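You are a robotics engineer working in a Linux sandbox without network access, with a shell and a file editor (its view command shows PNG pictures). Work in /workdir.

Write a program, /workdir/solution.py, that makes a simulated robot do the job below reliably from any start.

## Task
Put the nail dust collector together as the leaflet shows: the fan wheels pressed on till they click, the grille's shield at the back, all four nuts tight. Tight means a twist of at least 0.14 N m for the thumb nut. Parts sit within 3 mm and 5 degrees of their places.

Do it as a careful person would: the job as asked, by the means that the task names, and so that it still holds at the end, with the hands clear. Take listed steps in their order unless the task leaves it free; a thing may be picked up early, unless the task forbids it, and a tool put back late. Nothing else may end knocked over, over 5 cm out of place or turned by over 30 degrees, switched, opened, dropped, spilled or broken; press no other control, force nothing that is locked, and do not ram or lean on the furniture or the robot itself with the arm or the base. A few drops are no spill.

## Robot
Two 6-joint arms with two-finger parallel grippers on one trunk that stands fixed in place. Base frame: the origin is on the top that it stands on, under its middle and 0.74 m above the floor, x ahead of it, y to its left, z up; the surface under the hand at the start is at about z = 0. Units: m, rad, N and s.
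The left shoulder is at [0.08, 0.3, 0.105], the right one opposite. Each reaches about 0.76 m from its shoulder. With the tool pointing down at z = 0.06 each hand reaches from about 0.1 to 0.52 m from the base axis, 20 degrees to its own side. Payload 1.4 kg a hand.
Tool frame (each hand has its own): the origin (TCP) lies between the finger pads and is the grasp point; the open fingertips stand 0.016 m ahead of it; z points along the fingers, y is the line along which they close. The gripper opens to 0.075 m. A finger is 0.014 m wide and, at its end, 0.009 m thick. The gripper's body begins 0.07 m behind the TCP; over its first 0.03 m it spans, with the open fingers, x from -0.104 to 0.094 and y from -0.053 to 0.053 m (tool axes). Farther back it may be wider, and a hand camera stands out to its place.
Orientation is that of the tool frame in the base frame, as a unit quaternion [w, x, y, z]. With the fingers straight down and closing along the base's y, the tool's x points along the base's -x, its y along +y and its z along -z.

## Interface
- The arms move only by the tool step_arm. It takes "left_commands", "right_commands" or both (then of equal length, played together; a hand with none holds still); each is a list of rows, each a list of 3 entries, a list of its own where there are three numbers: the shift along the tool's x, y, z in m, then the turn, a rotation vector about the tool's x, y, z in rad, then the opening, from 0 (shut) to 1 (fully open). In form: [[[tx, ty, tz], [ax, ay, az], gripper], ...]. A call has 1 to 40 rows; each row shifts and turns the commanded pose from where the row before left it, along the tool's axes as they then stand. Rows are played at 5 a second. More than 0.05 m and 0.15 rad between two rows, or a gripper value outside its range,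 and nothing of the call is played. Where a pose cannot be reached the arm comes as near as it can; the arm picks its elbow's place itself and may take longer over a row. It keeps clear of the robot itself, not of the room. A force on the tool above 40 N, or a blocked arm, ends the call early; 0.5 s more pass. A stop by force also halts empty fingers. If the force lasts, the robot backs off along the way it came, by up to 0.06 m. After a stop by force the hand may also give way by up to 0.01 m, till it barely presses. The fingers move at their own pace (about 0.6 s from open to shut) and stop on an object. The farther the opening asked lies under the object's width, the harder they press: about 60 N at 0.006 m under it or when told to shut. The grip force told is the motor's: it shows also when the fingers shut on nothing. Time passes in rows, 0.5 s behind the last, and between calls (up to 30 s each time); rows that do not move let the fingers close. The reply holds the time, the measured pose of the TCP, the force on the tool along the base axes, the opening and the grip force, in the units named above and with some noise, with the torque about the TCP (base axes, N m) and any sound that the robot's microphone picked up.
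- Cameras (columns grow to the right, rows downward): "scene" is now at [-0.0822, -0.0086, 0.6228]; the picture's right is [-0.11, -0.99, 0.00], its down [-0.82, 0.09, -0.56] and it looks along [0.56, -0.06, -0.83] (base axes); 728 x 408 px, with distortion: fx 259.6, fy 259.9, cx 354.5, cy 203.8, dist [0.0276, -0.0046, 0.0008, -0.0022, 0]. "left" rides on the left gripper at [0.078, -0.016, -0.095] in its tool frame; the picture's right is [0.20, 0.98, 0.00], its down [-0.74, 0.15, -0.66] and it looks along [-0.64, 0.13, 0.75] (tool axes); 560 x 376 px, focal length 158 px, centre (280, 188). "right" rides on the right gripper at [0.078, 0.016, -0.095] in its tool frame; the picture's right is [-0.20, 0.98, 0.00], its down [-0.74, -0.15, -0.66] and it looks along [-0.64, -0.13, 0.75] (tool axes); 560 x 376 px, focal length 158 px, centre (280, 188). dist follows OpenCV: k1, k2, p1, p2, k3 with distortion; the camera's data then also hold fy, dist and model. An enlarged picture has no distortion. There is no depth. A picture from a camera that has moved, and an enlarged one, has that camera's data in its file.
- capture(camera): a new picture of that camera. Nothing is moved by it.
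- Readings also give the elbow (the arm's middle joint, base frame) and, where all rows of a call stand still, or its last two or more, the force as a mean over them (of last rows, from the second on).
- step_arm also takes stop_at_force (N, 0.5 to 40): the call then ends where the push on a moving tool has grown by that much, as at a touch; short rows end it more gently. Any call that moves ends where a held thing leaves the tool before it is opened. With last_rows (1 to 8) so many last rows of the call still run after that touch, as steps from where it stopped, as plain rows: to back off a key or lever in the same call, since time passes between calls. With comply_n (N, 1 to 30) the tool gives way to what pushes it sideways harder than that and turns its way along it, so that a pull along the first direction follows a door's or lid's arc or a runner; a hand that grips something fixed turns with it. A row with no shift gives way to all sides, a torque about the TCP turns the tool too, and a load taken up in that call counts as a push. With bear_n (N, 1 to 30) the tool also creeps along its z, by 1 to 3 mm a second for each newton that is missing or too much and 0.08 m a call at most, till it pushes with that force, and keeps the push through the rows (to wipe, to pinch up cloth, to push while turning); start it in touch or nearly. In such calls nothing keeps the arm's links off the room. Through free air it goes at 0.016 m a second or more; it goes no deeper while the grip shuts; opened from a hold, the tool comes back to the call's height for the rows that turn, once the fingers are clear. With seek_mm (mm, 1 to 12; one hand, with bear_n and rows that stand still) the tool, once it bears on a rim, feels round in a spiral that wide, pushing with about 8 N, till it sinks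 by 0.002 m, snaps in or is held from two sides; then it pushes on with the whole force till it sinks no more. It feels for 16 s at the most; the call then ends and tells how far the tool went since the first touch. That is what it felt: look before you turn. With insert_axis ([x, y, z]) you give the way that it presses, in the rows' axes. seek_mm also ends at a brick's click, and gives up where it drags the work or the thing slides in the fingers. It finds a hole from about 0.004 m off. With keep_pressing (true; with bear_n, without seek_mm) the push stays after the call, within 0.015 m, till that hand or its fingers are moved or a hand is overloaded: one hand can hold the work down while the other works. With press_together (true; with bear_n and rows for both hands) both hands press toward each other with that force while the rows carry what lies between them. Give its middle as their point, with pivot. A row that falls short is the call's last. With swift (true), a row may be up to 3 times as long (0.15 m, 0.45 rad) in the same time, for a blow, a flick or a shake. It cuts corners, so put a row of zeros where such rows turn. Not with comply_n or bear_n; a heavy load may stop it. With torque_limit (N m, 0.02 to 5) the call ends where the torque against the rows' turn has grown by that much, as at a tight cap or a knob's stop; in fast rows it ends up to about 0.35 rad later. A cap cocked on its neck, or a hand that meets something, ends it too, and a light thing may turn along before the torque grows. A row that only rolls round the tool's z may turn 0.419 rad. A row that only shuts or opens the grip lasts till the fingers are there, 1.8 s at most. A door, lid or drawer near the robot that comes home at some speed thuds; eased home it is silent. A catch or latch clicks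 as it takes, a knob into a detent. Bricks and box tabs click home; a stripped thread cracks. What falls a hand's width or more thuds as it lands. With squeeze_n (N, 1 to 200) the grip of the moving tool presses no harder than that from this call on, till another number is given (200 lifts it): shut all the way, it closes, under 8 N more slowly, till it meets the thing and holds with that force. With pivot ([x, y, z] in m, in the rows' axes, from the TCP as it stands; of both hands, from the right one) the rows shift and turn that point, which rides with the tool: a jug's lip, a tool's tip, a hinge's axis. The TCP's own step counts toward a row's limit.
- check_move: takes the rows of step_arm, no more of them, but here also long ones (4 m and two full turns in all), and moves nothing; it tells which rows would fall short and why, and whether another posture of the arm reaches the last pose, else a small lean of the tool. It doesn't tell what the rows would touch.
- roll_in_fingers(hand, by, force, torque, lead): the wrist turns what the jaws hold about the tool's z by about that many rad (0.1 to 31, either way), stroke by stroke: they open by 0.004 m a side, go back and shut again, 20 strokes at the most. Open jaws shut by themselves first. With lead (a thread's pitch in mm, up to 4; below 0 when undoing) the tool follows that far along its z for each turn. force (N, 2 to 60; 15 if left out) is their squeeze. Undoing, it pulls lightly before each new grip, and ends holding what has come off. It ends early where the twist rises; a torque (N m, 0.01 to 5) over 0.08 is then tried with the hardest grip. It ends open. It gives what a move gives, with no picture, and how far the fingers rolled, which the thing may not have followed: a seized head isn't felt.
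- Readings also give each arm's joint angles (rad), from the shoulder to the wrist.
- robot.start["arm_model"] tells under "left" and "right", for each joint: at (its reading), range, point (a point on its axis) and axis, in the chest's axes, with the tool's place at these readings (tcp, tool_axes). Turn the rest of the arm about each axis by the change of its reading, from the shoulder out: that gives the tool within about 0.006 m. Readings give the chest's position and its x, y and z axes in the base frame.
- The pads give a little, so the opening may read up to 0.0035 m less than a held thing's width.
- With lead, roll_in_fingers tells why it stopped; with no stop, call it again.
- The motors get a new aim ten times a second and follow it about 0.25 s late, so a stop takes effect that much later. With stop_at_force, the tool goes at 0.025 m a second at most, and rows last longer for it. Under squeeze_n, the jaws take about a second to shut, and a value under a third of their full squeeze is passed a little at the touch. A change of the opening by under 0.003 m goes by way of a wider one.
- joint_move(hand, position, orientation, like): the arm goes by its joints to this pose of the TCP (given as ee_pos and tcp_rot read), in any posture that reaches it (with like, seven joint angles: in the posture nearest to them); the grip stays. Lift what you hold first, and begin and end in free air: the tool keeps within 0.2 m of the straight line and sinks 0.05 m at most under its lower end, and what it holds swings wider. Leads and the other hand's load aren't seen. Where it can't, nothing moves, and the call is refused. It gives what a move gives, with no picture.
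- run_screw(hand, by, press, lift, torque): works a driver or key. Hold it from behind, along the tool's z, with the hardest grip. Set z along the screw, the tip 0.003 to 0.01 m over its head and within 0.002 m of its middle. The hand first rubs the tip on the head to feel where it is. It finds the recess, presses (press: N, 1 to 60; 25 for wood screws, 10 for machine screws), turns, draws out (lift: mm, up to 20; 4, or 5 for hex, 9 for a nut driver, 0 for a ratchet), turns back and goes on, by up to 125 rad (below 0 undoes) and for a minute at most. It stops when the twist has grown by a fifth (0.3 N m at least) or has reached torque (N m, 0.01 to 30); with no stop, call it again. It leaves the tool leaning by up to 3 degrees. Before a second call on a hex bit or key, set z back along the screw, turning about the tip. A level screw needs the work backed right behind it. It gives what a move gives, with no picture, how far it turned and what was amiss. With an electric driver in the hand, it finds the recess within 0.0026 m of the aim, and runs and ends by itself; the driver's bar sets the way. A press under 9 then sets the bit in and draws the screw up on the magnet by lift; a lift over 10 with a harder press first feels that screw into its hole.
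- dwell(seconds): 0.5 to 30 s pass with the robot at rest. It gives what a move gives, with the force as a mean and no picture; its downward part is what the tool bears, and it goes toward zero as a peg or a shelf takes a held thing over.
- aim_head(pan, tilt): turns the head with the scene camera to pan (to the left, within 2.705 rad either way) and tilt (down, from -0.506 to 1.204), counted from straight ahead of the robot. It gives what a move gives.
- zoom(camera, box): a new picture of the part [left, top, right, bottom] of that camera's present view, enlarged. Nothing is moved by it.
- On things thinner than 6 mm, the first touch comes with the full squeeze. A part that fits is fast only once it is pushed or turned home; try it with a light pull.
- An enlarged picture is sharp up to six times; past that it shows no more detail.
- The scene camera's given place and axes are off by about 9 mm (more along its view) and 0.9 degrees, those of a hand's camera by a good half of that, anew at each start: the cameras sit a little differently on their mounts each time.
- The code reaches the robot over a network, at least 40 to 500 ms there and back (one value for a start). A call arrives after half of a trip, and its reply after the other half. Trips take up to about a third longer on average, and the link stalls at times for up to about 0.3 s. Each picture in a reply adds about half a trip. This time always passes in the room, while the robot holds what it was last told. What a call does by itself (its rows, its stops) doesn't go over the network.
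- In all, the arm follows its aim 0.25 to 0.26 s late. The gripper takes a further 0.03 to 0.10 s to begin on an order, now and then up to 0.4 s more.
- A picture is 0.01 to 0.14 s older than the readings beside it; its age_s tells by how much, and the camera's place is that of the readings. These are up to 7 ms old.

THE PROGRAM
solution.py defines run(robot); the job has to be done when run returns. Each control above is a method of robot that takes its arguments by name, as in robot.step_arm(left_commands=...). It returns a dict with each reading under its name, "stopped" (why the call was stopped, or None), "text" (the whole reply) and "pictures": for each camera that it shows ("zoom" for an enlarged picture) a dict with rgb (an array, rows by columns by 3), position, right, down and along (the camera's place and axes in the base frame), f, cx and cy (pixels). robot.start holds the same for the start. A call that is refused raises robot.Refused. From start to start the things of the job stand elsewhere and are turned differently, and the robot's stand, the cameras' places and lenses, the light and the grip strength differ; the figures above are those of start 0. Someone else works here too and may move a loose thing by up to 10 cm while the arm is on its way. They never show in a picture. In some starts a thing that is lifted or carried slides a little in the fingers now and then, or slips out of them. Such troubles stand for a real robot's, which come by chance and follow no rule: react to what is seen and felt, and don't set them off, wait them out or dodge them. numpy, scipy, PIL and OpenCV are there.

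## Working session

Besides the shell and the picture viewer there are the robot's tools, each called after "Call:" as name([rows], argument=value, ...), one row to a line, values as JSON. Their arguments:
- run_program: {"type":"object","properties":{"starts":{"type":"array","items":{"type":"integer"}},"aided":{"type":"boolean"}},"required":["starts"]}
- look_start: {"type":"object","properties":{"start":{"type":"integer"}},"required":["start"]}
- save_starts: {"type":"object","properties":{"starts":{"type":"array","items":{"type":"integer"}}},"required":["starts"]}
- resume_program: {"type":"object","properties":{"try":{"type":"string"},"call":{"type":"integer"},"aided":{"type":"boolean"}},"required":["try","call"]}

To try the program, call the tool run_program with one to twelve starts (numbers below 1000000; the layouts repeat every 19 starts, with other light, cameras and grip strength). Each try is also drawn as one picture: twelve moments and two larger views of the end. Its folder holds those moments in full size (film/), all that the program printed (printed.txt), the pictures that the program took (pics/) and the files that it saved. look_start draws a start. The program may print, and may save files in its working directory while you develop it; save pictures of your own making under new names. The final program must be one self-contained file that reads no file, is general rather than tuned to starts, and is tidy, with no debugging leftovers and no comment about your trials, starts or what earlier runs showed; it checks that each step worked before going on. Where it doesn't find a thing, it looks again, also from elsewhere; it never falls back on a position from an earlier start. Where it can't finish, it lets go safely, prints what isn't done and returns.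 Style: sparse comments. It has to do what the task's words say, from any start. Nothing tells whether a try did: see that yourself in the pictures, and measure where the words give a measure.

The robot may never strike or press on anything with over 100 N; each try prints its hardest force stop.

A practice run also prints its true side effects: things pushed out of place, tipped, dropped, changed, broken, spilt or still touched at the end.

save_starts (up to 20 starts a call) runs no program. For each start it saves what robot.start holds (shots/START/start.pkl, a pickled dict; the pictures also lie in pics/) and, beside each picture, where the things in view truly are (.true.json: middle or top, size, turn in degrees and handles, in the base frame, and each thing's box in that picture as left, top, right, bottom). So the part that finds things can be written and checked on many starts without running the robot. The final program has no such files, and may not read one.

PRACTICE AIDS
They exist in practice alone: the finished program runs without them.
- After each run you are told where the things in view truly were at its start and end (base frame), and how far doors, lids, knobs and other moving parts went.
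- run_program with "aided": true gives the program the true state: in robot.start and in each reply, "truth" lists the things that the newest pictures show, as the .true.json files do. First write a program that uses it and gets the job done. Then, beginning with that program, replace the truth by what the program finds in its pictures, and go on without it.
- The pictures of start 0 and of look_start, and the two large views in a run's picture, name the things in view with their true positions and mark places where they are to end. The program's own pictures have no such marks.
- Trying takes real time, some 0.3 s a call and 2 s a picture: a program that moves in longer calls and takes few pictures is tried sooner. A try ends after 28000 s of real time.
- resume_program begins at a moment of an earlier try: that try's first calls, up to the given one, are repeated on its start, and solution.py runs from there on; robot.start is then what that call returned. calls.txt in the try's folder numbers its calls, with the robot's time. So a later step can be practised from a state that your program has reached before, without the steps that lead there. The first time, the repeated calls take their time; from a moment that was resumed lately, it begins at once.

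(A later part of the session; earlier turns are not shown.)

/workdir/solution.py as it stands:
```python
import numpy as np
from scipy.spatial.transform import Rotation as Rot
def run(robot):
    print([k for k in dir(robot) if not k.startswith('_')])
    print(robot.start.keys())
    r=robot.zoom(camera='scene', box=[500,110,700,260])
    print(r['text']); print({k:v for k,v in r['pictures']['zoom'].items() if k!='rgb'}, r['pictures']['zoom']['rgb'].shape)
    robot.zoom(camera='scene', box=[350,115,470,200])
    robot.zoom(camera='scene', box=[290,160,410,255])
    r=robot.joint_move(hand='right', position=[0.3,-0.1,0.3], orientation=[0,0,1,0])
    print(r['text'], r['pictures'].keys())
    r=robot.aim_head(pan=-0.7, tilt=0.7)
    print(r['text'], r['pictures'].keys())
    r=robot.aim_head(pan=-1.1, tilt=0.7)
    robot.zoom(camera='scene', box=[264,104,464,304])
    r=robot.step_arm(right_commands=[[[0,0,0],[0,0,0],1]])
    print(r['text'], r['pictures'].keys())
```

View /workdir/runs/002_start0/pics/001_zoom.png

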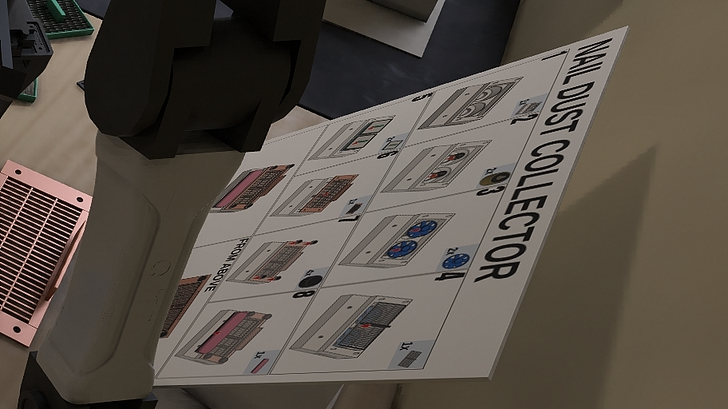

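View /workdir/runs/002_start0/pics/002_zoom.png

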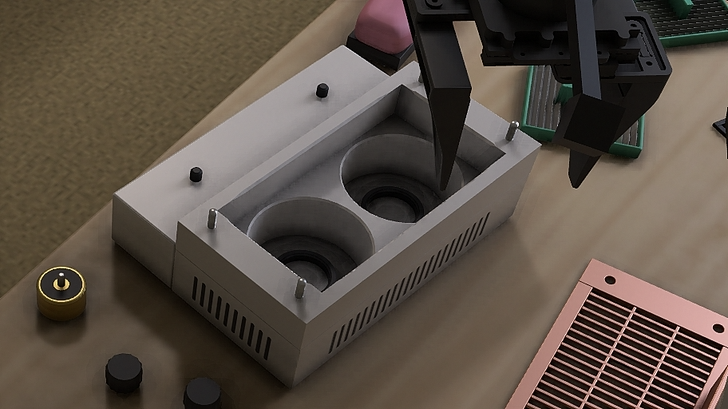

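View /workdir/runs/002_start0/pics/003_zoom.png

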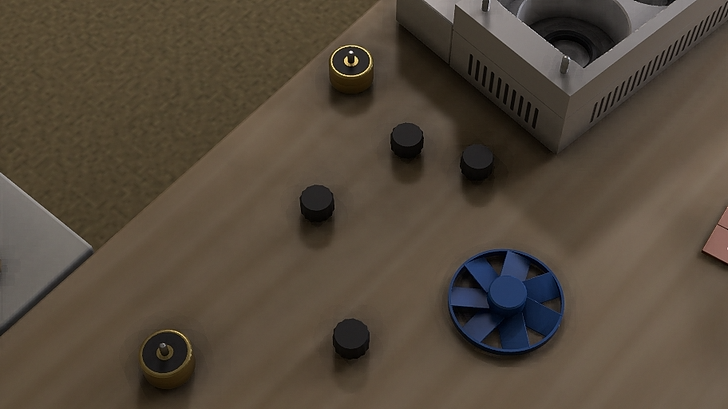

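View /workdir/runs/002_start0/film.png

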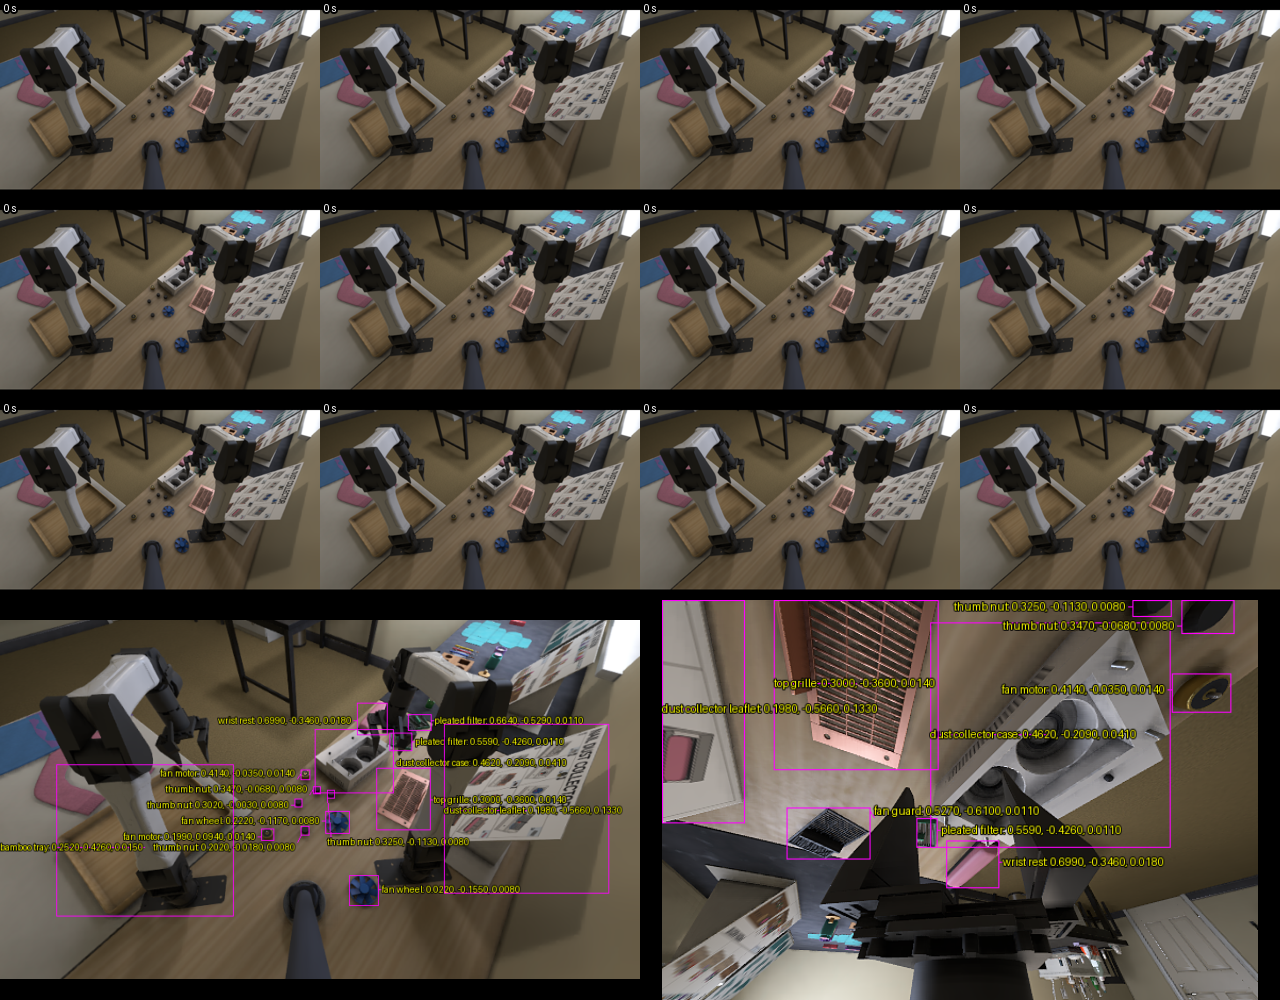

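```bash
cd /workdir; python3 -c "
import json,numpy as np,pickle
for s in range(19):
    T={}
    for c in ('scene','left','right'):
        for t in json.load(open(f'shots/{s}/pics/000_{c}.true.json'))['things']:
            T[(t['name'],tuple(t['centre']))]=t
    st=pickle.load(open(f'shots/{s}/start.pkl','rb'))
    print('---',s,len(T),st['head pan, tilt'],st['right_ee_pos'],st['chest position'])
    out=[]
    for (n,c),t in sorted(T.items()):
        d=np.hypot(c[0]-.06,c[1]+.3); a=np.degrees(np.arctan2(c[1]+.3,c[0]-.06))
        out.append(f\"{n.split()[-1][:5]} r{d:.2f} a{a:.0f} y{t['yaw']:.0f}\")
    print(' | '.join(out))
"
```

```text
--- 0 16 [-0.11, 0.977] [0.3956, -0.295, 0.1191] [-0.0, -0.0001, 0.1051]
tray r0.75 a75 y45 | case r0.41 a13 y126 | leafl r0.30 a-63 y130 | guard r0.56 a-34 y111 | motor r0.42 a71 y-146 | motor r0.44 a37 y-135 | wheel r0.15 a105 y-162 | wheel r0.24 a48 y-24 | filte r0.51 a-14 y159 | filte r0.65 a-21 y-85 | nut r0.32 a63 y-24 | nut r0.38 a51 y-36 | nut r0.32 a35 y148 | nut r0.37 a39 y141 | grill r0.25 a-14 y141 | rest r0.64 a-4 y-41
--- 1 15 [-0.072, 0.974] [0.3967, -0.2954, 0.1276] [0.0001, 0.0002, 0.1051]
tray r0.75 a75 y45 | case r0.43 a11 y142 | leafl r0.36 a-58 y134 | guard r0.53 a-30 y131 | motor r0.36 a41 y15 | wheel r0.26 a82 y136 | wheel r0.15 a41 y132 | filte r0.52 a-12 y146 | filte r0.63 a-19 y-151 | nut r0.32 a68 y98 | nut r0.24 a21 y42 | nut r0.41 a54 y163 | nut r0.39 a32 y75 | grill r0.29 a-11 y137 | rest r0.62 a-4 y-55
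--- 2 16 [-0.614, 1.066] [0.398, -0.2952, 0.0972] [0.0, -0.0, 0.105]
tray r0.73 a72 y45 | case r0.43 a4 y143 | leafl r0.36 a-60 y132 | guard r0.51 a-34 y-54 | motor r0.28 a43 y-133 | motor r0.39 a53 y-33 | wheel r0.20 a89 y-21 | wheel r0.15 a28 y-34 | filte r0.52 a-20 y134 | filte r0.64 a-21 y145 | nut r0.23 a62 y83 | nut r0.22 a40 y-58 | nut r0.34 a32 y-135 | nut r0.44 a40 y113 | grill r0.28 a-22 y141 | rest r0.67 a-11 y135
--- 3 15 [-0.686, 0.88] [0.398, -0.2952, 0.1068] [0.0001, -0.0001, 0.1052]
tray r0.71 a68 y45 | case r0.47 a2 y146 | leafl r0.29 a-59 y132 | guard r0.62 a-40 y-3 | motor r0.40 a63 y-135 | motor r0.29 a44 y34 | wheel r0.15 a26 y115 | wheel r0.26 a28 y49 | filte r0.57 a-20 y135 | nut r0.33 a54 y-1 | nut r0.43 a56 y-150 | nut r0.34 a30 y-96 | nut r0.42 a28 y-160 | grill r0.33 a-20 y152 | rest r0.69 a-11 y-36
--- 4 16 [-0.304, 0.993] [0.3965, -0.2951, 0.1168] [-0.0001, 0.0001, 0.1048]
tray r0.75 a75 y45 | case r0.42 a16 y130 | leafl r0.30 a-63 y130 | guard r0.47 a-29 y-35 | motor r0.15 a82 y-118 | motor r0.20 a62 y-17 | wheel r0.17 a32 y-135 | wheel r0.28 a43 y37 | filte r0.49 a-11 y-160 | filte r0.63 a-21 y-152 | nut r0.35 a68 y50 | nut r0.36 a39 y-140 | nut r0.42 a49 y134 | nut r0.41 a42 y163 | grill r0.26 a-16 y132 | rest r0.66 a-8 y152
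--- 5 15 [-0.494, 0.88] [0.3975, -0.2947, 0.1149] [-0.0003, -0.0002, 0.1049]
tray r0.71 a68 y45 | case r0.48 a5 y134 | leafl r0.43 a-57 y132 | guard r0.63 a-35 y-40 | motor r0.17 a41 y-61 | motor r0.34 a67 y-92 | wheel r0.32 a47 y49 | wheel r0.25 a12 y-61 | filte r0.58 a-15 y84 | filte r0.69 a-22 y101 | nut r0.32 a33 y-129 | nut r0.39 a38 y-12 | nut r0.38 a21 y49 | nut r0.42 a30 y-173 | grill r0.34 a-21 y144
--- 6 15 [-0.469, 0.909] [0.3941, -0.2956, 0.1236] [0.0, 0.0, 0.1051]
tray r0.71 a68 y45 | case r0.49 a2 y142 | leafl r0.33 a-60 y134 | guard r0.64 a-38 y25 | motor r0.23 a23 y-57 | motor r0.29 a14 y154 | wheel r0.20 a69 y110 | wheel r0.15 a-11 y145 | filte r0.53 a-26 y49 | nut r0.33 a51 y110 | nut r0.36 a37 y41 | nut r0.34 a20 y75 | nut r0.44 a22 y174 | grill r0.34 a-22 y146 | rest r0.74 a-21 y92
--- 7 16 [-0.675, 0.984] [0.3971, -0.2954, 0.1256] [0.0, 0.0001, 0.1048]
tray r0.75 a75 y45 | case r0.40 a11 y135 | leafl r0.35 a-56 y138 | guard r0.51 a-31 y130 | motor r0.17 a83 y-100 | motor r0.37 a37 y26 | wheel r0.15 a18 y-92 | wheel r0.31 a56 y146 | filte r0.50 a-12 y95 | filte r0.61 a-18 y-137 | nut r0.36 a68 y167 | nut r0.43 a57 y-170 | nut r0.43 a44 y-5 | nut r0.44 a37 y-77 | grill r0.29 a-18 y138 | rest r0.65 a-5 y145
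--- 8 16 [-0.33, 0.997] [0.392, -0.2952, 0.1239] [0.0002, 0.0001, 0.1048]
tray r0.71 a68 y45 | case r0.46 a-1 y137 | leafl r0.37 a-61 y131 | guard r0.59 a-33 y-44 | motor r0.36 a22 y-129 | motor r0.45 a26 y123 | wheel r0.15 a7 y163 | wheel r0.26 a54 y33 | filte r0.58 a-16 y140 | filte r0.69 a-23 y-93 | nut r0.28 a31 y-52 | nut r0.43 a56 y-175 | nut r0.35 a36 y76 | nut r0.33 a14 y123 | grill r0.33 a-25 y138 | rest r0.68 a-11 y134
--- 9 16 [-0.387, 1.052] [0.3924, -0.2955, 0.123] [0.0001, 0.0001, 0.1051]
tray r0.75 a75 y45 | case r0.41 a14 y135 | leafl r0.32 a-62 y136 | guard r0.58 a-31 y112 | motor r0.37 a66 y-167 | motor r0.33 a38 y157 | wheel r0.19 a86 y-117 | wheel r0.20 a47 y1 | filte r0.42 a-27 y-36 | filte r0.51 a-12 y132 | nut r0.33 a58 y-145 | nut r0.39 a55 y145 | nut r0.40 a45 y27 | nut r0.44 a36 y62 | grill r0.25 a-14 y142 | rest r0.65 a-7 y-25
--- 10 16 [-0.641, 0.916] [0.3969, -0.2948, 0.114] [-0.0001, 0.0001, 0.1049]
tray r0.71 a68 y45 | case r0.46 a1 y139 | leafl r0.34 a-50 y135 | guard r0.65 a-39 y65 | motor r0.42 a41 y145 | motor r0.42 a32 y110 | wheel r0.18 a55 y71 | wheel r0.22 a15 y-137 | filte r0.58 a-19 y137 | filte r0.70 a-22 y154 | nut r0.30 a55 y-81 | nut r0.27 a38 y-16 | nut r0.39 a50 y110 | nut r0.34 a25 y47 | grill r0.37 a-21 y134 | rest r0.70 a-11 y-57
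--- 11 15 [-0.342, 1.014] [0.3964, -0.2948, 0.1225] [-0.0, 0.0002, 0.105]
tray r0.71 a68 y45 | case r0.49 a-2 y-130 | leafl r0.32 a-60 y126 | guard r0.63 a-35 y-115 | motor r0.26 a46 y-11 | motor r0.37 a22 y57 | wheel r0.14 a49 y-176 | wheel r0.24 a6 y-73 | filte r0.72 a-21 y126 | nut r0.32 a32 y-79 | nut r0.39 a46 y72 | nut r0.39 a37 y146 | nut r0.42 a27 y-127 | grill r0.36 a-24 y139 | rest r0.72 a-11 y-60
--- 12 16 [-0.728, 0.976] [0.3982, -0.2947, 0.1169] [-0.0, 0.0, 0.105]
tray r0.71 a68 y45 | case r0.43 a3 y130 | leafl r0.33 a-57 y139 | guard r0.66 a-37 y-139 | motor r0.38 a44 y-11 | motor r0.53 a17 y-74 | wheel r0.16 a79 y-34 | wheel r0.17 a23 y28 | filte r0.49 a-27 y-71 | filte r0.66 a-21 y147 | nut r0.23 a42 y-137 | nut r0.25 a21 y33 | nut r0.31 a25 y171 | nut r0.38 a29 y31 | grill r0.32 a-18 y137 | rest r0.65 a-9 y136
--- 13 16 [-0.295, 1.007] [0.2922, -0.3734, 0.1264] [0.0, 0.0, 0.1049]
tray r0.71 a68 y45 | case r0.46 a-2 y136 | leafl r0.28 a-59 y134 | guard r0.59 a-33 y155 | motor r0.24 a8 y-33 | motor r0.49 a20 y141 | wheel r0.14 a57 y128 | wheel r0.14 a5 y147 | filte r0.62 a-20 y33 | filte r0.73 a-22 y-61 | nut r0.24 a54 y131 | nut r0.34 a19 y179 | nut r0.41 a37 y131 | nut r0.44 a19 y-76 | grill r0.34 a-24 y135 | rest r0.73 a-11 y125
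--- 14 16 [-0.408, 1.014] [0.3982, -0.2946, 0.1136] [0.0001, 0.0, 0.1049]
tray r0.75 a75 y45 | case r0.42 a10 y133 | leafl r0.33 a-59 y139 | guard r0.55 a-31 y120 | motor r0.24 a52 y93 | motor r0.24 a29 y-69 | wheel r0.15 a52 y146 | wheel r0.38 a59 y43 | filte r0.51 a-12 y163 | filte r0.63 a-18 y-52 | nut r0.47 a68 y-48 | nut r0.36 a43 y-58 | nut r0.33 a35 y41 | nut r0.38 a32 y-66 | grill r0.29 a-20 y129 | rest r0.63 a-5 y120
--- 15 16 [-0.333, 0.895] [0.3975, -0.2952, 0.1143] [-0.0001, 0.0, 0.105]
tray r0.71 a68 y45 | case r0.48 a0 y138 | leafl r0.42 a-56 y135 | guard r0.68 a-36 y146 | motor r0.18 a27 y-24 | motor r0.28 a15 y-37 | wheel r0.28 a51 y-149 | wheel r0.24 a-7 y177 | filte r0.65 a-16 y-48 | filte r0.75 a-23 y150 | nut r0.29 a29 y174 | nut r0.35 a25 y-24 | nut r0.41 a34 y76 | nut r0.39 a16 y-53 | grill r0.40 a-27 y124 | rest r0.74 a-11 y135
--- 16 16 [-0.764, 1.007] [0.3968, -0.2957, 0.1225] [-0.0001, 0.0001, 0.105]
tray r0.71 a68 y45 | case r0.48 a1 y-138 | leafl r0.31 a-58 y135 | guard r0.64 a-44 y-83 | motor r0.27 a44 y-3 | motor r0.42 a16 y-55 | wheel r0.13 a64 y-117 | wheel r0.13 a1 y151 | filte r0.61 a-20 y-27 | filte r0.77 a-28 y-137 | nut r0.21 a64 y-179 | nut r0.33 a33 y156 | nut r0.38 a28 y0 | nut r0.45 a32 y-28 | grill r0.38 a-26 y122 | rest r0.69 a-9 y140
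--- 17 16 [-0.127, 0.864] [0.3969, -0.2948, 0.1284] [-0.0001, 0.0, 0.105]
tray r0.71 a68 y45 | case r0.50 a2 y-44 | leafl r0.29 a-60 y125 | guard r0.65 a-36 y137 | motor r0.42 a61 y-173 | motor r0.29 a12 y-19 | wheel r0.15 a38 y158 | wheel r0.19 a-6 y160 | filte r0.58 a-19 y144 | filte r0.73 a-24 y-37 | nut r0.36 a35 y30 | nut r0.41 a42 y82 | nut r0.38 a26 y144 | nut r0.39 a18 y4 | grill r0.38 a-26 y134 | rest r0.68 a-12 y140
--- 18 16 [-0.384, 0.885] [0.3972, -0.2947, 0.1063] [0.0001, -0.0001, 0.1051]
tray r0.73 a72 y45 | case r0.42 a4 y136 | leafl r0.36 a-50 y140 | guard r0.57 a-30 y134 | motor r0.31 a56 y-86 | motor r0.36 a38 y-175 | wheel r0.16 a58 y115 | wheel r0.20 a20 y164 | filte r0.56 a-12 y-92 | filte r0.69 a-19 y147 | nut r0.24 a79 y100 | nut r0.36 a27 y65 | nut r0.42 a37 y-142 | nut r0.43 a29 y-134 | grill r0.31 a-16 y135 | rest r0.69 a-9 y133
```

View /workdir/view/m1.png

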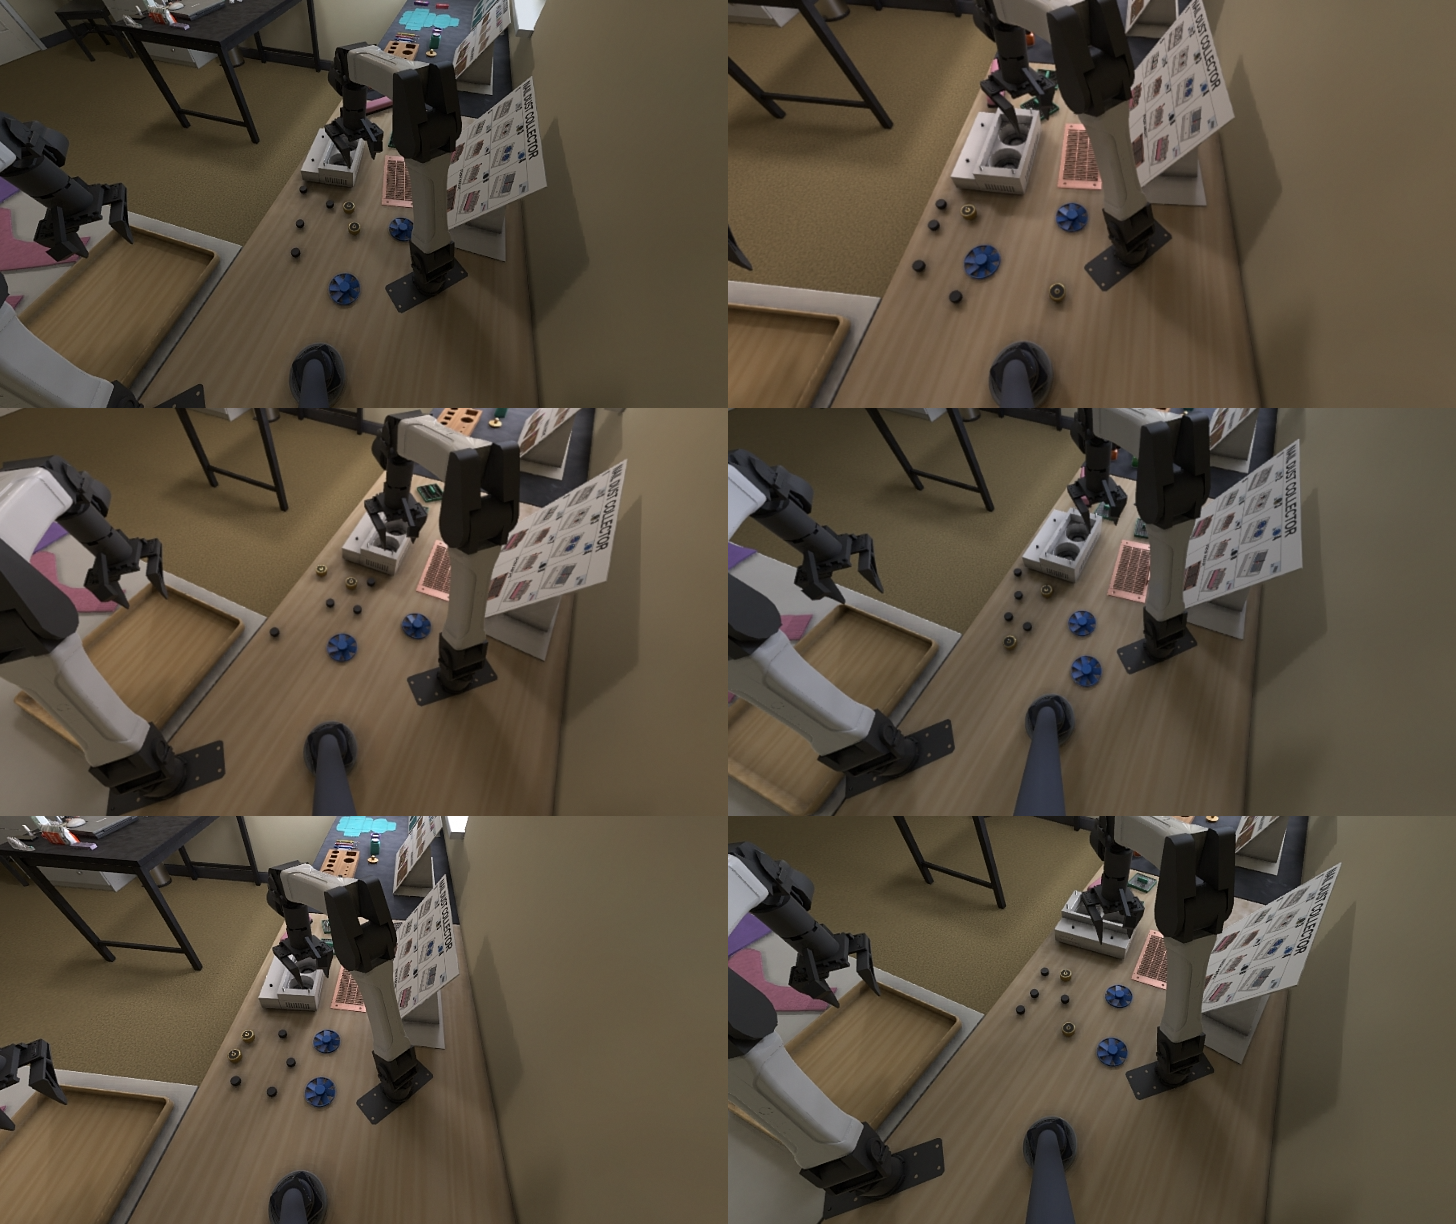

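```bash
cd /workdir; mkdir -p dev; cat > dev/k0.py <<'EOF'
import pickle,numpy as np
from scipy.spatial.transform import Rotation as Rot
np.set_printoptions(precision=4,suppress=True,linewidth=160)
def scr(p,a,th):
    R=Rot.from_rotvec(np.array(a)/np.linalg.norm(a)*th).as_matrix();T=np.eye(4);T[:3,:3]=R;T[:3,3]=p-R@p;return T
for s in (0,1,13):
  st=pickle.load(open(f'shots/{s}/start.pkl','rb'))
  for h in ('right','left'):
    m=st['arm_model'][h]
    idx=[0,1,3,4,5,6]
    ref=np.array([0,0,0,0,np.pi/2,0]); ref[2]=np.pi/2; ref[3]=0
    T=np.eye(4); print(s,h,m['at'])
    for k,i in enumerate(idx):
        p=np.array(m['point'][i]);a=np.array(m['axis'][i])
        print('  ',T[:3,:3]@p+T[:3,3],T[:3,:3]@a)
        T=T@scr(p,a,ref[k]-m['at'][i])
    print('  tcp',T[:3,:3]@m['tcp']+T[:3,3]);print(T[:3,:3]@np.array(m['tool_axes']).T)
    R=Rot.from_quat(np.roll(st[h+'_tcp_rot'],-1)).as_matrix()
    c=st['pictures'][h]
    print('cam',R.T@(c['position']-st[h+'_ee_pos']),R.T@c['right'],R.T@c['down'],R.T@c['along'],c['f'],c['cx'],c['cy'])
EOF
python3 dev/k0.py
```

```text
0 right [0.00908, 0.44454, 0.0, 1.3076, 1.41337, 1.56137, 0.0103]
   [ 0.06   -0.3    -0.0409] [0. 0. 1.]
   [ 0.08 -0.3   0.  ] [0.0001 1.     0.    ]
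   [ 0.08  -0.3    0.264] [ 0.0001  1.     -0.    ]
   [ 0.325 -0.3    0.324] [0.0001 1.     0.    ]
   [ 0.3989 -0.3     0.3636] [ 0. -0. -1.]
   [ 0.4343 -0.3     0.324 ] [ 1.     -0.0001 -0.    ]
  tcp [ 0.5653 -0.3001  0.2801]
[[ 0.      0.0001  1.    ]
 [-0.0001  1.     -0.0001]
 [-1.     -0.     -0.    ]]
cam [ 0.0782  0.0162 -0.0953] [-0.2025  0.9793 -0.0014] [-0.7386 -0.1535 -0.6565] [-0.6431 -0.1319  0.7544] 158.4 280.0 188.0
0 left [0.0089, 0.44838, 0.0, 1.26693, 1.43815, 1.56382, 0.00698]
   [ 0.06    0.3    -0.0409] [ 0.  0. -1.]
   [0.08 0.3  0.  ] [-0.  1.  0.]
   [0.08  0.3   0.264] [-0.  1.  0.]
   [0.325 0.3   0.324] [-0.  1.  0.]
   [0.3989 0.3    0.3635] [ 0. -0.  1.]
   [0.4343 0.3    0.324 ] [-1.      0.0001  0.0001]
  tcp [0.5652 0.3    0.28  ]
[[-0.0001  0.0001  1.    ]
 [-0.0001  1.     -0.0001]
 [-1.     -0.0001 -0.0001]]
cam [ 0.0779 -0.0162 -0.0943] [0.203  0.9791 0.0011] [-0.7385  0.1538 -0.6565] [-0.643   0.1324  0.7544] 158.4 280.0 188.0
1 right [0.00873, 0.44733, 0.0, 1.26833, 1.44496, 1.56416, 0.011]
   [ 0.06   -0.3    -0.0409] [0. 0. 1.]
   [ 0.08 -0.3   0.  ] [0. 1. 0.]
   [ 0.08   -0.3     0.2641] [ 0.  1. -0.]
   [ 0.325  -0.3     0.3241] [0. 1. 0.]
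   [ 0.3991 -0.3     0.3635] [ 0. -0. -1.]
   [ 0.4343 -0.3     0.3241] [ 1.     -0.0001 -0.    ]
  tcp [ 0.5653 -0.3     0.28  ]
[[-0.      0.0001  1.    ]
 [ 0.0001  1.     -0.0001]
 [-1.      0.0001 -0.    ]]
cam [ 0.0785  0.0162 -0.0955] [-0.2038  0.979   0.0016] [-0.7382 -0.1526 -0.657 ] [-0.6429 -0.1352  0.7539] 158.4 280.0 188.0
1 left [0.00873, 0.44646, 0.0, 1.27095, 1.44339, 1.56329, 0.011]
   [ 0.06    0.3    -0.0409] [ 0.  0. -1.]
   [0.08 0.3  0.  ] [0.0001 1.     0.    ]
   [0.08   0.3    0.2641] [0.0001 1.     0.    ]
   [0.325 0.3   0.324] [0.0001 1.     0.    ]
   [0.3989 0.3    0.3635] [-0.0001 -0.      1.    ]
   [0.4342 0.3    0.324 ] [-1.      0.0001 -0.0001]
  tcp [0.5653 0.3    0.28  ]
[[ 0.0001  0.0001  1.    ]
 [-0.0001  1.     -0.0001]
 [-1.     -0.0002  0.0001]]
cam [ 0.0779 -0.0164 -0.0945] [0.2027 0.9792 0.0021] [-0.7369  0.1539 -0.6582] [-0.6449  0.1319  0.7529] 158.4 280.0 188.0
13 right [-0.26599, 0.06318, 0.0, 1.75702, 1.335, 1.56067, -0.26372]
   [ 0.06   -0.3    -0.0409] [0. 0. 1.]
   [ 0.08   -0.2999 -0.    ] [0. 1. 0.]
   [ 0.08  -0.3    0.264] [ 0.  1. -0.]
   [ 0.3249 -0.3     0.324 ] [0. 1. 0.]
   [ 0.3989 -0.3     0.3636] [ 0.0002 -0.0001 -1.    ]
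   [ 0.4343 -0.3     0.3241] [ 1.     -0.0001  0.0002]
  tcp [ 0.5652 -0.3     0.2802]
[[ 0.0002  0.0001  1.    ]
 [-0.0001  1.     -0.0001]
 [-1.     -0.0001  0.0002]]
cam [ 0.0777  0.0165 -0.0954] [-0.2028  0.9793  0.001 ] [-0.7384 -0.1523 -0.6569] [-0.6432 -0.1339  0.7539] 158.4 280.0 188.0
13 left [0.00768, 0.44506, 0.0, 1.28334, 1.42908, 1.5612, 0.01169]
   [ 0.06    0.3    -0.0409] [ 0.  0. -1.]
   [0.08 0.3  0.  ] [-0.0001  1.      0.    ]
   [0.08  0.3   0.264] [-0.0001  1.     -0.    ]
   [0.325  0.2999 0.324 ] [-0.0001  1.     -0.    ]
   [0.3989 0.3    0.3635] [ 0.0002 -0.      1.    ]
   [0.4343 0.3    0.3241] [-1.     -0.0001  0.0001]
  tcp [0.5653 0.3    0.28  ]
[[-0.0002 -0.0001  1.    ]
 [-0.      1.      0.0001]
 [-1.      0.     -0.0001]]
cam [ 0.078  -0.0157 -0.0945] [0.2036 0.9791 0.0018] [-0.7381  0.1548 -0.6567] [-0.6431  0.1324  0.7542] 158.4 280.0 188.0
```

```bash
cd /workdir; cat > dev/kin.py <<'EOF'
import numpy as np
from scipy.spatial.transform import Rotation as Rot

JP = np.array([[.06, 0, .064], [.08, 0, .105], [.08, 0, .369], [.325, 0, .429], [.3989, 0, .429], [.4343, 0, .429]])
JA = np.array([[0, 0, 1.], [0, 1, 0], [0, 1, 0], [0, 1, 0], [0, 0, -1], [1, 0, 0]])
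Q0 = np.array([0, 0, np.pi / 2, 0, np.pi / 2, 0])
QLO = np.array([-2.583, -1.535, .035, -1.535, .035, -2.059])
QHI = np.array([3.019, 2.059, 3.054, 1.535, 3.106, 2.059])
SIDE = {'right': -.3, 'left': .3}
SIGN = {'right': np.ones(6), 'left': np.array([-1, 1, 1, 1, -1, -1.])}


def rot(v):
    v = np.asarray(v, float)
    a = np.sqrt(v @ v)
    if a < 1e-12:
        return np.eye(3)
    x, y, z = v / a
    K = np.array([[0, -z, y], [z, 0, -x], [-y, x, 0]])
    return np.eye(3) + np.sin(a) * K + (1 - np.cos(a)) * K @ K


def rvec(R):
    return Rot.from_matrix(R).as_rotvec()


def pose(p=(0, 0, 0), R=None):
    T = np.eye(4)
    T[:3, 3] = p
    if R is not None:
        T[:3, :3] = R
    return T


def inv(T):
    return pose(-T[:3, :3].T @ T[:3, 3], T[:3, :3].T)


TOOL0 = pose([.5653, 0, .385], np.array([[0, 0, 1.], [0, 1, 0], [-1, 0, 0]]))


def chain(q, hand='right'):
    T = pose([0, SIDE[hand], 0])
    P, A = [], []
    for p, a, d in zip(JP, JA, q - Q0):
        P.append(T[:3, :3] @ p + T[:3, 3])
        A.append(T[:3, :3] @ a)
        R = rot(a * d)
        T = T @ pose(p - R @ p, R)
    return T @ TOOL0, np.array(P), np.array(A)


def fk(q, hand='right'):
    return chain(q, hand)[0]


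def jac(q, hand='right'):
    T, P, A = chain(q, hand)
    return np.vstack([np.cross(A, T[:3, 3] - P).T, A.T])


def ik(T, hand='right', margin=0.0):
    p = T[:3, 3] - [0, SIDE[hand], 0]
    R = T[:3, :3]
    w = p - R @ [.044, 0, .1664]
    q1 = np.arctan2(w[1], w[0] - .06)
    Rl = rot([0, 0, -q1]) @ R @ TOOL0[:3, :3].T
    pitch = np.arctan2(-Rl[2, 0], Rl[0, 0])
    q5 = -np.arcsin(np.clip(Rl[1, 0], -1, 1))
    q6 = np.arctan2(-Rl[1, 2], Rl[1, 1])
    r = np.hypot(w[0] - .06, w[1]) - .02 - .0739 * np.cos(pitch)
    z = w[2] - .105 + .0739 * np.sin(pitch)
    a, b = .264, np.hypot(.245, .06)
    c = (r * r + z * z - a * a - b * b) / (2 * a * b)
    if abs(c) > 1:
        return None
    bend = np.arccos(c)
    q2 = np.arctan2(r, z) - np.arctan2(b * np.sin(bend), a + b * c)
    q3 = bend + np.arctan2(.06, .245)
    q = np.array([q1, q2, q3, pitch - q2 - q3 + np.pi / 2, q5 + np.pi / 2, q6])
    if np.any(q < QLO + margin) or np.any(q > QHI - margin):
        return None
    return q
EOF
cat > dev/t.py <<'EOF'
import sys; sys.path.insert(0,'dev')
from kin import *
import pickle
np.set_printoptions(precision=4,suppress=True,linewidth=160)
for s in (0,13):
  st=pickle.load(open(f'shots/{s}/start.pkl','rb'))
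  for h in ('right','left'):
    q=np.delete(st[h+'_joint angles'],2); q=Q0+(q-Q0)*SIGN[h]
    T=fk(q,h); print(T[:3,3],st[h+'_ee_pos'],np.roll(Rot.from_matrix(T[:3,:3]).as_quat(),1),st[h+'_tcp_rot'], ik(T,h)-q)
rng=np.random.default_rng(0)
for i in range(5):
    q=np.array([0,.5,1.3,.5,1.5,0])+rng.normal(size=6)*.4
    print(ik(fk(q))-q)
# reach vs tilt
for z in (.015,.05,.09,.13,.2):
  out=[]
  for tilt in range(0,91,10):
    o=[]
    for roll in (0,90,115):
      best=None;lo=None
      for r in np.arange(.05,.8,.002):
        R=rot([0,np.pi-np.radians(tilt),0])@rot([0,0,np.radians(roll)])
        if ik(pose([.06+r,-.3,z],R)) is not None:
            best=r; lo=lo or r
      o.append(f'{lo:.2f}-{best:.3f}' if best else '-')
    out.append(f'{tilt}: '+' '.join(o))
  print('z',z);print('\n'.join(out))
EOF
python3 dev/t.py
```

```text
[ 0.3956 -0.2951  0.119 ] [0.3956, -0.295, 0.1191] [-0.0122  0.0006  0.9999  0.0043] [-0.012, 0.001, 1.0, 0.004] [ 0. -0.  0. -0.  0.  0.]
[0.3987 0.2955 0.127 ] [0.3987, 0.2955, 0.1273] [-0.0062  0.001   1.     -0.0033] [-0.006, 0.001, 1.0, -0.003] [ 0. -0.  0. -0.  0.  0.]
[ 0.2919 -0.373   0.1262] [0.2922, -0.3734, 0.1264] [-0.0055  0.0005  1.      0.0071] [-0.005, 0.001, 1.0, 0.007] [ 0.  0.  0. -0.  0.  0.]
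[0.3973 0.2953 0.1246] [0.3973, 0.2953, 0.1245] [-0.0078 -0.0025  1.     -0.0053] [-0.008, -0.002, 1.0, -0.004] [ 0.  0.  0. -0.  0.  0.]
[-0.  0.  0. -0.  0.  0.]
[ 0. -0.  0. -0.  0. -0.]
[-0.  0. -0.  0. -0.  0.]
[ 0. -0.  0. -0.  0.  0.]
[ 0. -0.  0. -0.  0.  0.]
z 0.015
0: 0.05-0.466 0.05-0.508 0.05-0.528
10: 0.05-0.510 0.05-0.554 0.05-0.574
20: 0.05-0.554 0.05-0.598 0.05-0.616
30: 0.05-0.598 0.05-0.640 0.05-0.658
40: 0.10-0.642 0.05-0.680 0.06-0.696
50: 0.15-0.682 0.06-0.714 0.08-0.728
60: 0.26-0.716 0.07-0.740 0.09-0.752
70: 0.31-0.744 0.09-0.760 0.10-0.766
80: 0.37-0.764 0.09-0.768 0.10-0.770
90: 0.51-0.774 0.54-0.766 0.56-0.762
z 0.05
0: 0.05-0.450 0.05-0.492 0.05-0.510
10: 0.05-0.498 0.05-0.542 0.05-0.562
20: 0.05-0.542 0.05-0.586 0.06-0.606
30: 0.05-0.586 0.07-0.630 0.08-0.650
40: 0.08-0.632 0.09-0.672 0.06-0.690
50: 0.13-0.674 0.06-0.708 0.08-0.722
60: 0.18-0.710 0.07-0.738 0.09-0.748
70: 0.28-0.742 0.09-0.758 0.10-0.766
80: 0.33-0.764 0.09-0.770 0.10-0.772
90: 0.46-0.776 0.51-0.772 0.53-0.768
z 0.09
0: 0.05-0.420 0.05-0.462 0.08-0.482
10: 0.05-0.478 0.06-0.524 0.07-0.544
20: 0.05-0.524 0.07-0.570 0.09-0.592
30: 0.05-0.570 0.09-0.616 0.10-0.636
40: 0.07-0.616 0.11-0.660 0.12-0.678
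50: 0.10-0.662 0.12-0.698 0.13-0.714
60: 0.16-0.702 0.14-0.730 0.14-0.744
70: 0.20-0.734 0.14-0.756 0.10-0.764
80: 0.30-0.760 0.09-0.770 0.10-0.774
90: 0.34-0.774 0.46-0.774 0.49-0.774
z 0.13
0: 0.07-0.376 0.10-0.418 0.12-0.438
10: 0.06-0.448 0.09-0.496 0.10-0.518
20: 0.05-0.502 0.09-0.550 0.10-0.572
30: 0.05-0.550 0.10-0.598 0.11-0.618
40: 0.07-0.598 0.12-0.644 0.13-0.664
50: 0.10-0.644 0.13-0.686 0.14-0.702
60: 0.13-0.688 0.14-0.720 0.15-0.734
70: 0.18-0.724 0.15-0.748 0.16-0.758
80: 0.22-0.752 0.16-0.766 0.16-0.772
90: 0.31-0.770 0.34-0.774 0.41-0.774
z 0.2
0: - - -
10: 0.16-0.348 0.18-0.406 0.19-0.430
20: 0.11-0.442 0.13-0.498 0.15-0.522
30: 0.08-0.502 0.12-0.554 0.13-0.578
40: 0.07-0.554 0.13-0.606 0.14-0.628
50: 0.10-0.606 0.14-0.654 0.15-0.672
60: 0.12-0.654 0.15-0.694 0.16-0.712
70: 0.14-0.698 0.16-0.728 0.17-0.740
80: 0.17-0.732 0.17-0.752 0.17-0.760
90: 0.21-0.756 0.22-0.766 0.29-0.768
```

```bash
cd /workdir; cat > dev/e1.py <<'EOF'
np.set_printoptions(precision=4,suppress=True,linewidth=160)
def readT(r,h='right'):
    return pose(r[h+'_ee_pos'],Rot.from_quat(np.roll(r[h+'_tcp_rot'],-1)).as_matrix())
def readq(r,h='right'):
    q=np.delete(r[h+'_joint angles'],2); return Q0+(q-Q0)*SIGN[h]
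class A:
    def __init__(s,robot,h='right'):
        s.robot=robot;s.h=h;s.r=robot.start;s.T=readT(s.r,h);s.g=1
    def rows(s,Ts,**k):
        rows=[];T=s.T
        for U in Ts:
            D=inv(T)@U;rows.append([D[:3,3].tolist(),rvec(D[:3,:3]).tolist(),s.g]);T=U
        for i in range(0,len(rows),40):
            s.r=s.robot.step_arm(**{s.h+'_commands':rows[i:i+40]},**k)
        s.T=T; s.show()
    def show(s):
        D=readT(s.r,s.h);print('t',s.r['clock'],'stop',s.r['stopped'],'cmd',s.T[:3,3],'err',(D[:3,3]-s.T[:3,3])*1000,np.degrees(rvec(D[:3,:3]@s.T[:3,:3].T)),'dq',np.degrees(readq(s.r,s.h)-ik(s.T,s.h)) if ik(s.T,s.h) is not None else None,'F',s.r[s.h+'_wrist_force'],s.r[s.h+'_moment'])
    def goq(s,q):
        q0=ik(s.T,s.h);n=1
        while True:
            Ts=[fk(q0+(q-q0)*i/n,s.h) for i in range(n+1)]
            Ds=[inv(a)@b for a,b in zip(Ts,Ts[1:])]
            if max(np.linalg.norm(D[:3,3]) for D in Ds)<.035 and max(np.linalg.norm(rvec(D[:3,:3])) for D in Ds)<.13: break
            n+=1
        s.rows(Ts[1:])
CAM=pose([.078,.016,-.095],np.array([[-.2028,.9792,0],[-.7385,-.153,-.6567],[-.6431,-.133,.7541]]).T)
def viewq(p,target,lo=.12):
    from scipy.optimize import least_squares
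    best=None
    rng=np.random.default_rng(0)
    for i in range(12):
        def res(q):
            C=fk(q)@CAM; d=np.array(target)-C[:3,3]; d/=np.linalg.norm(d)
            want=CAM[:3,:3]@np.array([0,-.35,.94])
            return np.r_[(C[:3,3]-p)*10,fk(q)[:3,:3]@want-d,max(0,lo-fk(q)[2,3])*50,(q-[0,.4,1.3,1,1.57,0])*.01]
        o=least_squares(res,rng.uniform(QLO+.2,QHI-.2)*.5+.5*np.array([0,.4,1.3,1,1.57,0]),bounds=(QLO+.1,QHI-.1))
        if best is None or o.cost<best.cost:best=o
    print('view',best.x,best.cost,fk(best.x)[:3,3])
    return best.x
def run(robot):
    a=A(robot)
    for i in range(3):
        a.rows([a.T])
    print(a.r['text'],a.r['pictures'].keys())
    r=robot.check_move(right_commands=[[[0,0,0],[0,0,0],1]]);print(r['text'])
    r=robot.check_move(right_commands=[[[-.3,0,0],[0,0,0],1]]);print(r['text'])
    a.goq(viewq([.40,-.40,.28],[.198,-.566,.15],.17))
    robot.capture(camera='right')
    for box in ([140,20,280,114],[280,20,420,114],[140,100,280,194],[280,100,420,194],[160,30,400,190]):
        robot.zoom(camera='right',box=box)
    a.goq(np.array([.2,.2,1.3,.5,1.57,0]))
    a.goq(np.array([1.2,.6,1.0,.3,1.57,0]))
    r=robot.aim_head(pan=-.8,tilt=.75)
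    print(r['text'],r['pictures'].keys())
    robot.capture(camera='scene')
EOF
cat dev/kin.py dev/e1.py > solution.py; python3 -c "
exec(open('solution.py').read())
viewq([.40,-.40,.28],[.198,-.566,.15],.17)"
```

```text
view [-0.3938 -0.0863  1.5433  1.435   2.2926  1.959 ] 0.06722475011266613 [ 0.3119 -0.4906  0.2408]
```

Call:
run_program(starts=[0], aided=true)

```text
start 0: the program ran to its end; ended at 21 s after 16 calls; force stops 0; side effects: none; picture: runs/003_start0/film.png
truly, at the start (base frame, m): dust collector case middle [0.462, -0.209, 0.041], turned 126.0 degrees; fan motor middle [0.199, 0.094, 0.014], turned -146.0 degrees; pleated filter middle [0.559, -0.426, 0.011], turned 159.0 degrees; fan motor middle [0.414, -0.035, 0.014], turned -135.0 degrees; pleated filter middle [0.664, -0.529, 0.011], turned -85.0 degrees; fan guard middle [0.527, -0.61, 0.011], turned 111.0 degrees; top grille middle [0.3, -0.36, 0.014], turned 141.0 degrees; wrist rest middle [0.699, -0.346, 0.018], turned -41.0 degrees; fan wheel middle [0.222, -0.117, 0.008], turned -24.0 degrees; fan wheel middle [0.022, -0.155, 0.008], turned -162.0 degrees; thumb nut middle [0.325, -0.113, 0.008], turned 148.0 degrees; thumb nut middle [0.347, -0.068, 0.008], turned 141.0 degrees; thumb nut middle [0.302, -0.003, 0.008], turned -36.0 degrees; thumb nut middle [0.202, -0.018, 0.008], turned -24.0 degrees; bamboo tray middle [0.252, 0.426, 0.015], turned 45.0 degrees; dust collector leaflet middle [0.198, -0.566, 0.133], turned 130.0 degrees
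truly, at the end (base frame, m): dust collector case middle [0.462, -0.209, 0.041], turned 126.0 degrees; fan motor middle [0.199, 0.094, 0.014], turned -146.0 degrees; pleated filter middle [0.559, -0.426, 0.011], turned 159.0 degrees; fan motor middle [0.414, -0.035, 0.014], turned -135.0 degrees; pleated filter middle [0.664, -0.529, 0.011], turned -85.0 degrees; fan guard middle [0.527, -0.61, 0.011], turned 111.0 degrees; top grille middle [0.3, -0.36, 0.014], turned 141.0 degrees; wrist rest middle [0.699, -0.346, 0.018], turned -41.0 degrees; fan wheel middle [0.222, -0.117, 0.008], turned -24.0 degrees; fan wheel middle [0.022, -0.155, 0.008], turned -162.0 degrees; thumb nut middle [0.325, -0.113, 0.008], turned 148.0 degrees; thumb nut middle [0.347, -0.068, 0.008], turned 141.0 degrees; thumb nut middle [0.302, -0.003, 0.008], turned -36.0 degrees; thumb nut middle [0.202, -0.018, 0.008], turned -24.0 degrees; bamboo tray middle [0.252, 0.426, 0.015], turned 45.0 degrees
2952, 0.1272]
left_tcp_rot: [-0.006, 0.001, 1.0, -0.003]
left_wrist_force: [1.2, -0.1, 0.0]
left_mean force: [0.35, 0.13, -0.26]
left_moment: [-0.01, 0.02, -0.04]
left_finger_gap: 0.0752
left_grip_force: 0.1
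left_joint angles: [0.01, 0.449, 0.0, 1.267, 1.438, 1.564, 0.007]
left_elbow: [0.1952, 0.2971, 0.3447]
right_ee_pos: [0.3956, -0.2947, 0.1191]
right_tcp_rot: [-0.012, 0.0, 1.0, 0.004]
right_wrist_force: [0.3, 0.0, 0.8]
right_mean force: [-0.17, -0.18, -0.05]
right_moment: [0.05, -0.02, -0.02]
right_finger_gap: 0.0749
right_grip_force: 0.1
right_joint angles: [0.01, 0.445, 0.0, 1.307, 1.414, 1.56, 0.01]
right_elbow: [0.1948, -0.2987, 0.3456]
right joints allow a turn about the tool's z of: [2.094, -2.094]
chest position: [-0.0, -0.0001, 0.1051]
chest axes: [[1.0, 0.0, 0.0], [0.0, 1.0, 0.0], [0.0, 0.0, 1.0]]
head pan, tilt: [-0.11, 0.977] dict_keys([])
every row is in reach
right hand would fall short: row 1 (row 1: joint 4 at its end (1 is at the shoulder); short by 0.251 m and 0.0 rad; no clear posture reaches the last pose from here)
view [-0.3938 -0.0863  1.5433  1.435   2.2926  1.959 ] 0.06722475011266613 [ 0.3119 -0.4906  0.2408]
t 9.6 stop None cmd [ 0.3119 -0.4906  0.2408] err [ 2.614   1.1185 -1.9403] [0.8994 0.3033 0.7486] dq [-0.1248  0.4161 -0.3022 -0.1146 -0.9492 -0.9167] F [2.2, -0.5, 1.7] [0.07, 0.0, 0.07]
t 15.3 stop None cmd [ 0.5625 -0.198   0.3009] err [-2.9365 -3.4044  0.1913] [ 0.2623  0.2879 -0.9361] dq [-0.1719 -0.7448  0.6875  0.1719  0.573   0.573 ] F [-0.5, 0.3, -0.1] [0.03, 0.1, -0.09]
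t 19.6 stop None cmd [0.2878 0.2862 0.2564] err [ 70.2424 -50.8927   9.9145] [-1.1848  0.1182 -8.6819] dq [-7.563  -3.1513  1.7189  2.6929  1.1459 -0.    ] F [3.0, -3.2, 1.1] [0.13, 0.21, 0.25]
clock: 21.1
left_ee_pos: [0.3983, 0.2983, 0.1273]
left_tcp_rot: [-0.006, 0.007, 1.0, -0.003]
left_wrist_force: [-0.2, 1.1, -0.3]
left_moment: [-0.17, -0.03, -0.09]
left_finger_gap: 0.0752
left_grip_force: 0.0
left_joint angles: [0.003, 0.449, 0.0, 1.267, 1.44, 1.566, -0.009]
left_elbow: [0.1952, 0.2971, 0.3447]
right_ee_pos: [0.3581, 0.2354, 0.2661]
right_tcp_rot: [0.498, -0.412, 0.708, 0.285]
right_wrist_force: [1.1, -7.4, -1.2]
right_moment: [0.12, 0.24, 0.27]
right_finger_gap: 0.0749
right_grip_force: 0.1
right_joint angles: [1.068, 0.545, 0.0, 1.03, 0.347, 1.59, 0.0]
right_elbow: [0.1352, -0.1619, 0.3316]
chest position: [-0.0, -0.0001, 0.1051]
chest axes: [[1.0, 0.0, 0.0], [0.0, 1.0, 0.0], [0.0, 0.0, 1.0]]
head pan, tilt: [-0.798, 0.75] dict_keys([])
```

```bash
cd /workdir; head -12 runs/003_start0/printed.txt; ls runs/003_start0/pics; cat runs/003_start0/calls.txt
```

```text
t 0.8 stop None cmd [ 0.3956 -0.295   0.1191] err [0.  0.3 0. ] [ 0.0014 -0.0005  0.1146] dq [ 0.038   0.018  -0.      0.0102 -0.1461 -0.0709] F [-0.4, 0.1, 0.4] [0.0, 0.03, -0.01]
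t 1.6 stop None cmd [ 0.3956 -0.295   0.1191] err [0.  0.3 0. ] [ 0.0014 -0.0005  0.1146] dq [ 0.038   0.018  -0.      0.0102 -0.1461 -0.0709] F [0.5, -0.2, -0.9] [-0.04, 0.01, -0.02]
t 2.4 stop None cmd [ 0.3956 -0.295   0.1191] err [0.  0.3 0. ] [ 0.0014 -0.0005  0.1146] dq [ 0.038   0.018  -0.      0.0102 -0.1461 -0.0709] F [0.3, 0.0, 0.8] [0.05, -0.02, -0.02]
clock: 2.4
left_ee_pos: [0.3987, 0.2952, 0.1272]
left_tcp_rot: [-0.006, 0.001, 1.0, -0.003]
left_wrist_force: [1.2, -0.1, 0.0]
left_mean force: [0.35, 0.13, -0.26]
left_moment: [-0.01, 0.02, -0.04]
left_finger_gap: 0.0752
left_grip_force: 0.1
left_joint angles: [0.01, 0.449, 0.0, 1.267, 1.438, 1.564, 0.007]
000_left.json
000_left.png
000_right.json
000_right.png
000_scene.json
000_scene.png
008_right.json
008_right.png
009_zoom.json
009_zoom.png
010_zoom.json
010_zoom.png
011_zoom.json
011_zoom.png
012_zoom.json
012_zoom.png
013_zoom.json
013_zoom.png
019_scene.json
019_scene.png
1 0.8 s step_arm
2 1.6 s step_arm
3 2.4 s step_arm
4 2.4 s check_move
5 2.5 s check_move
6 9.6 s step_arm
7 9.7 s capture
8 9.8 s zoom
9 9.9 s zoom
10 10.0 s zoom
11 10.2 s zoom
12 10.2 s zoom
13 15.3 s step_arm
14 19.6 s step_arm
15 21.1 s aim_head
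16 21.2 s capture
```

View /workdir/runs/003_start0/pics/001_right.png

```text
The path /workdir/runs/003_start0/pics/001_right.png does not exist. Please provide a valid path.
```

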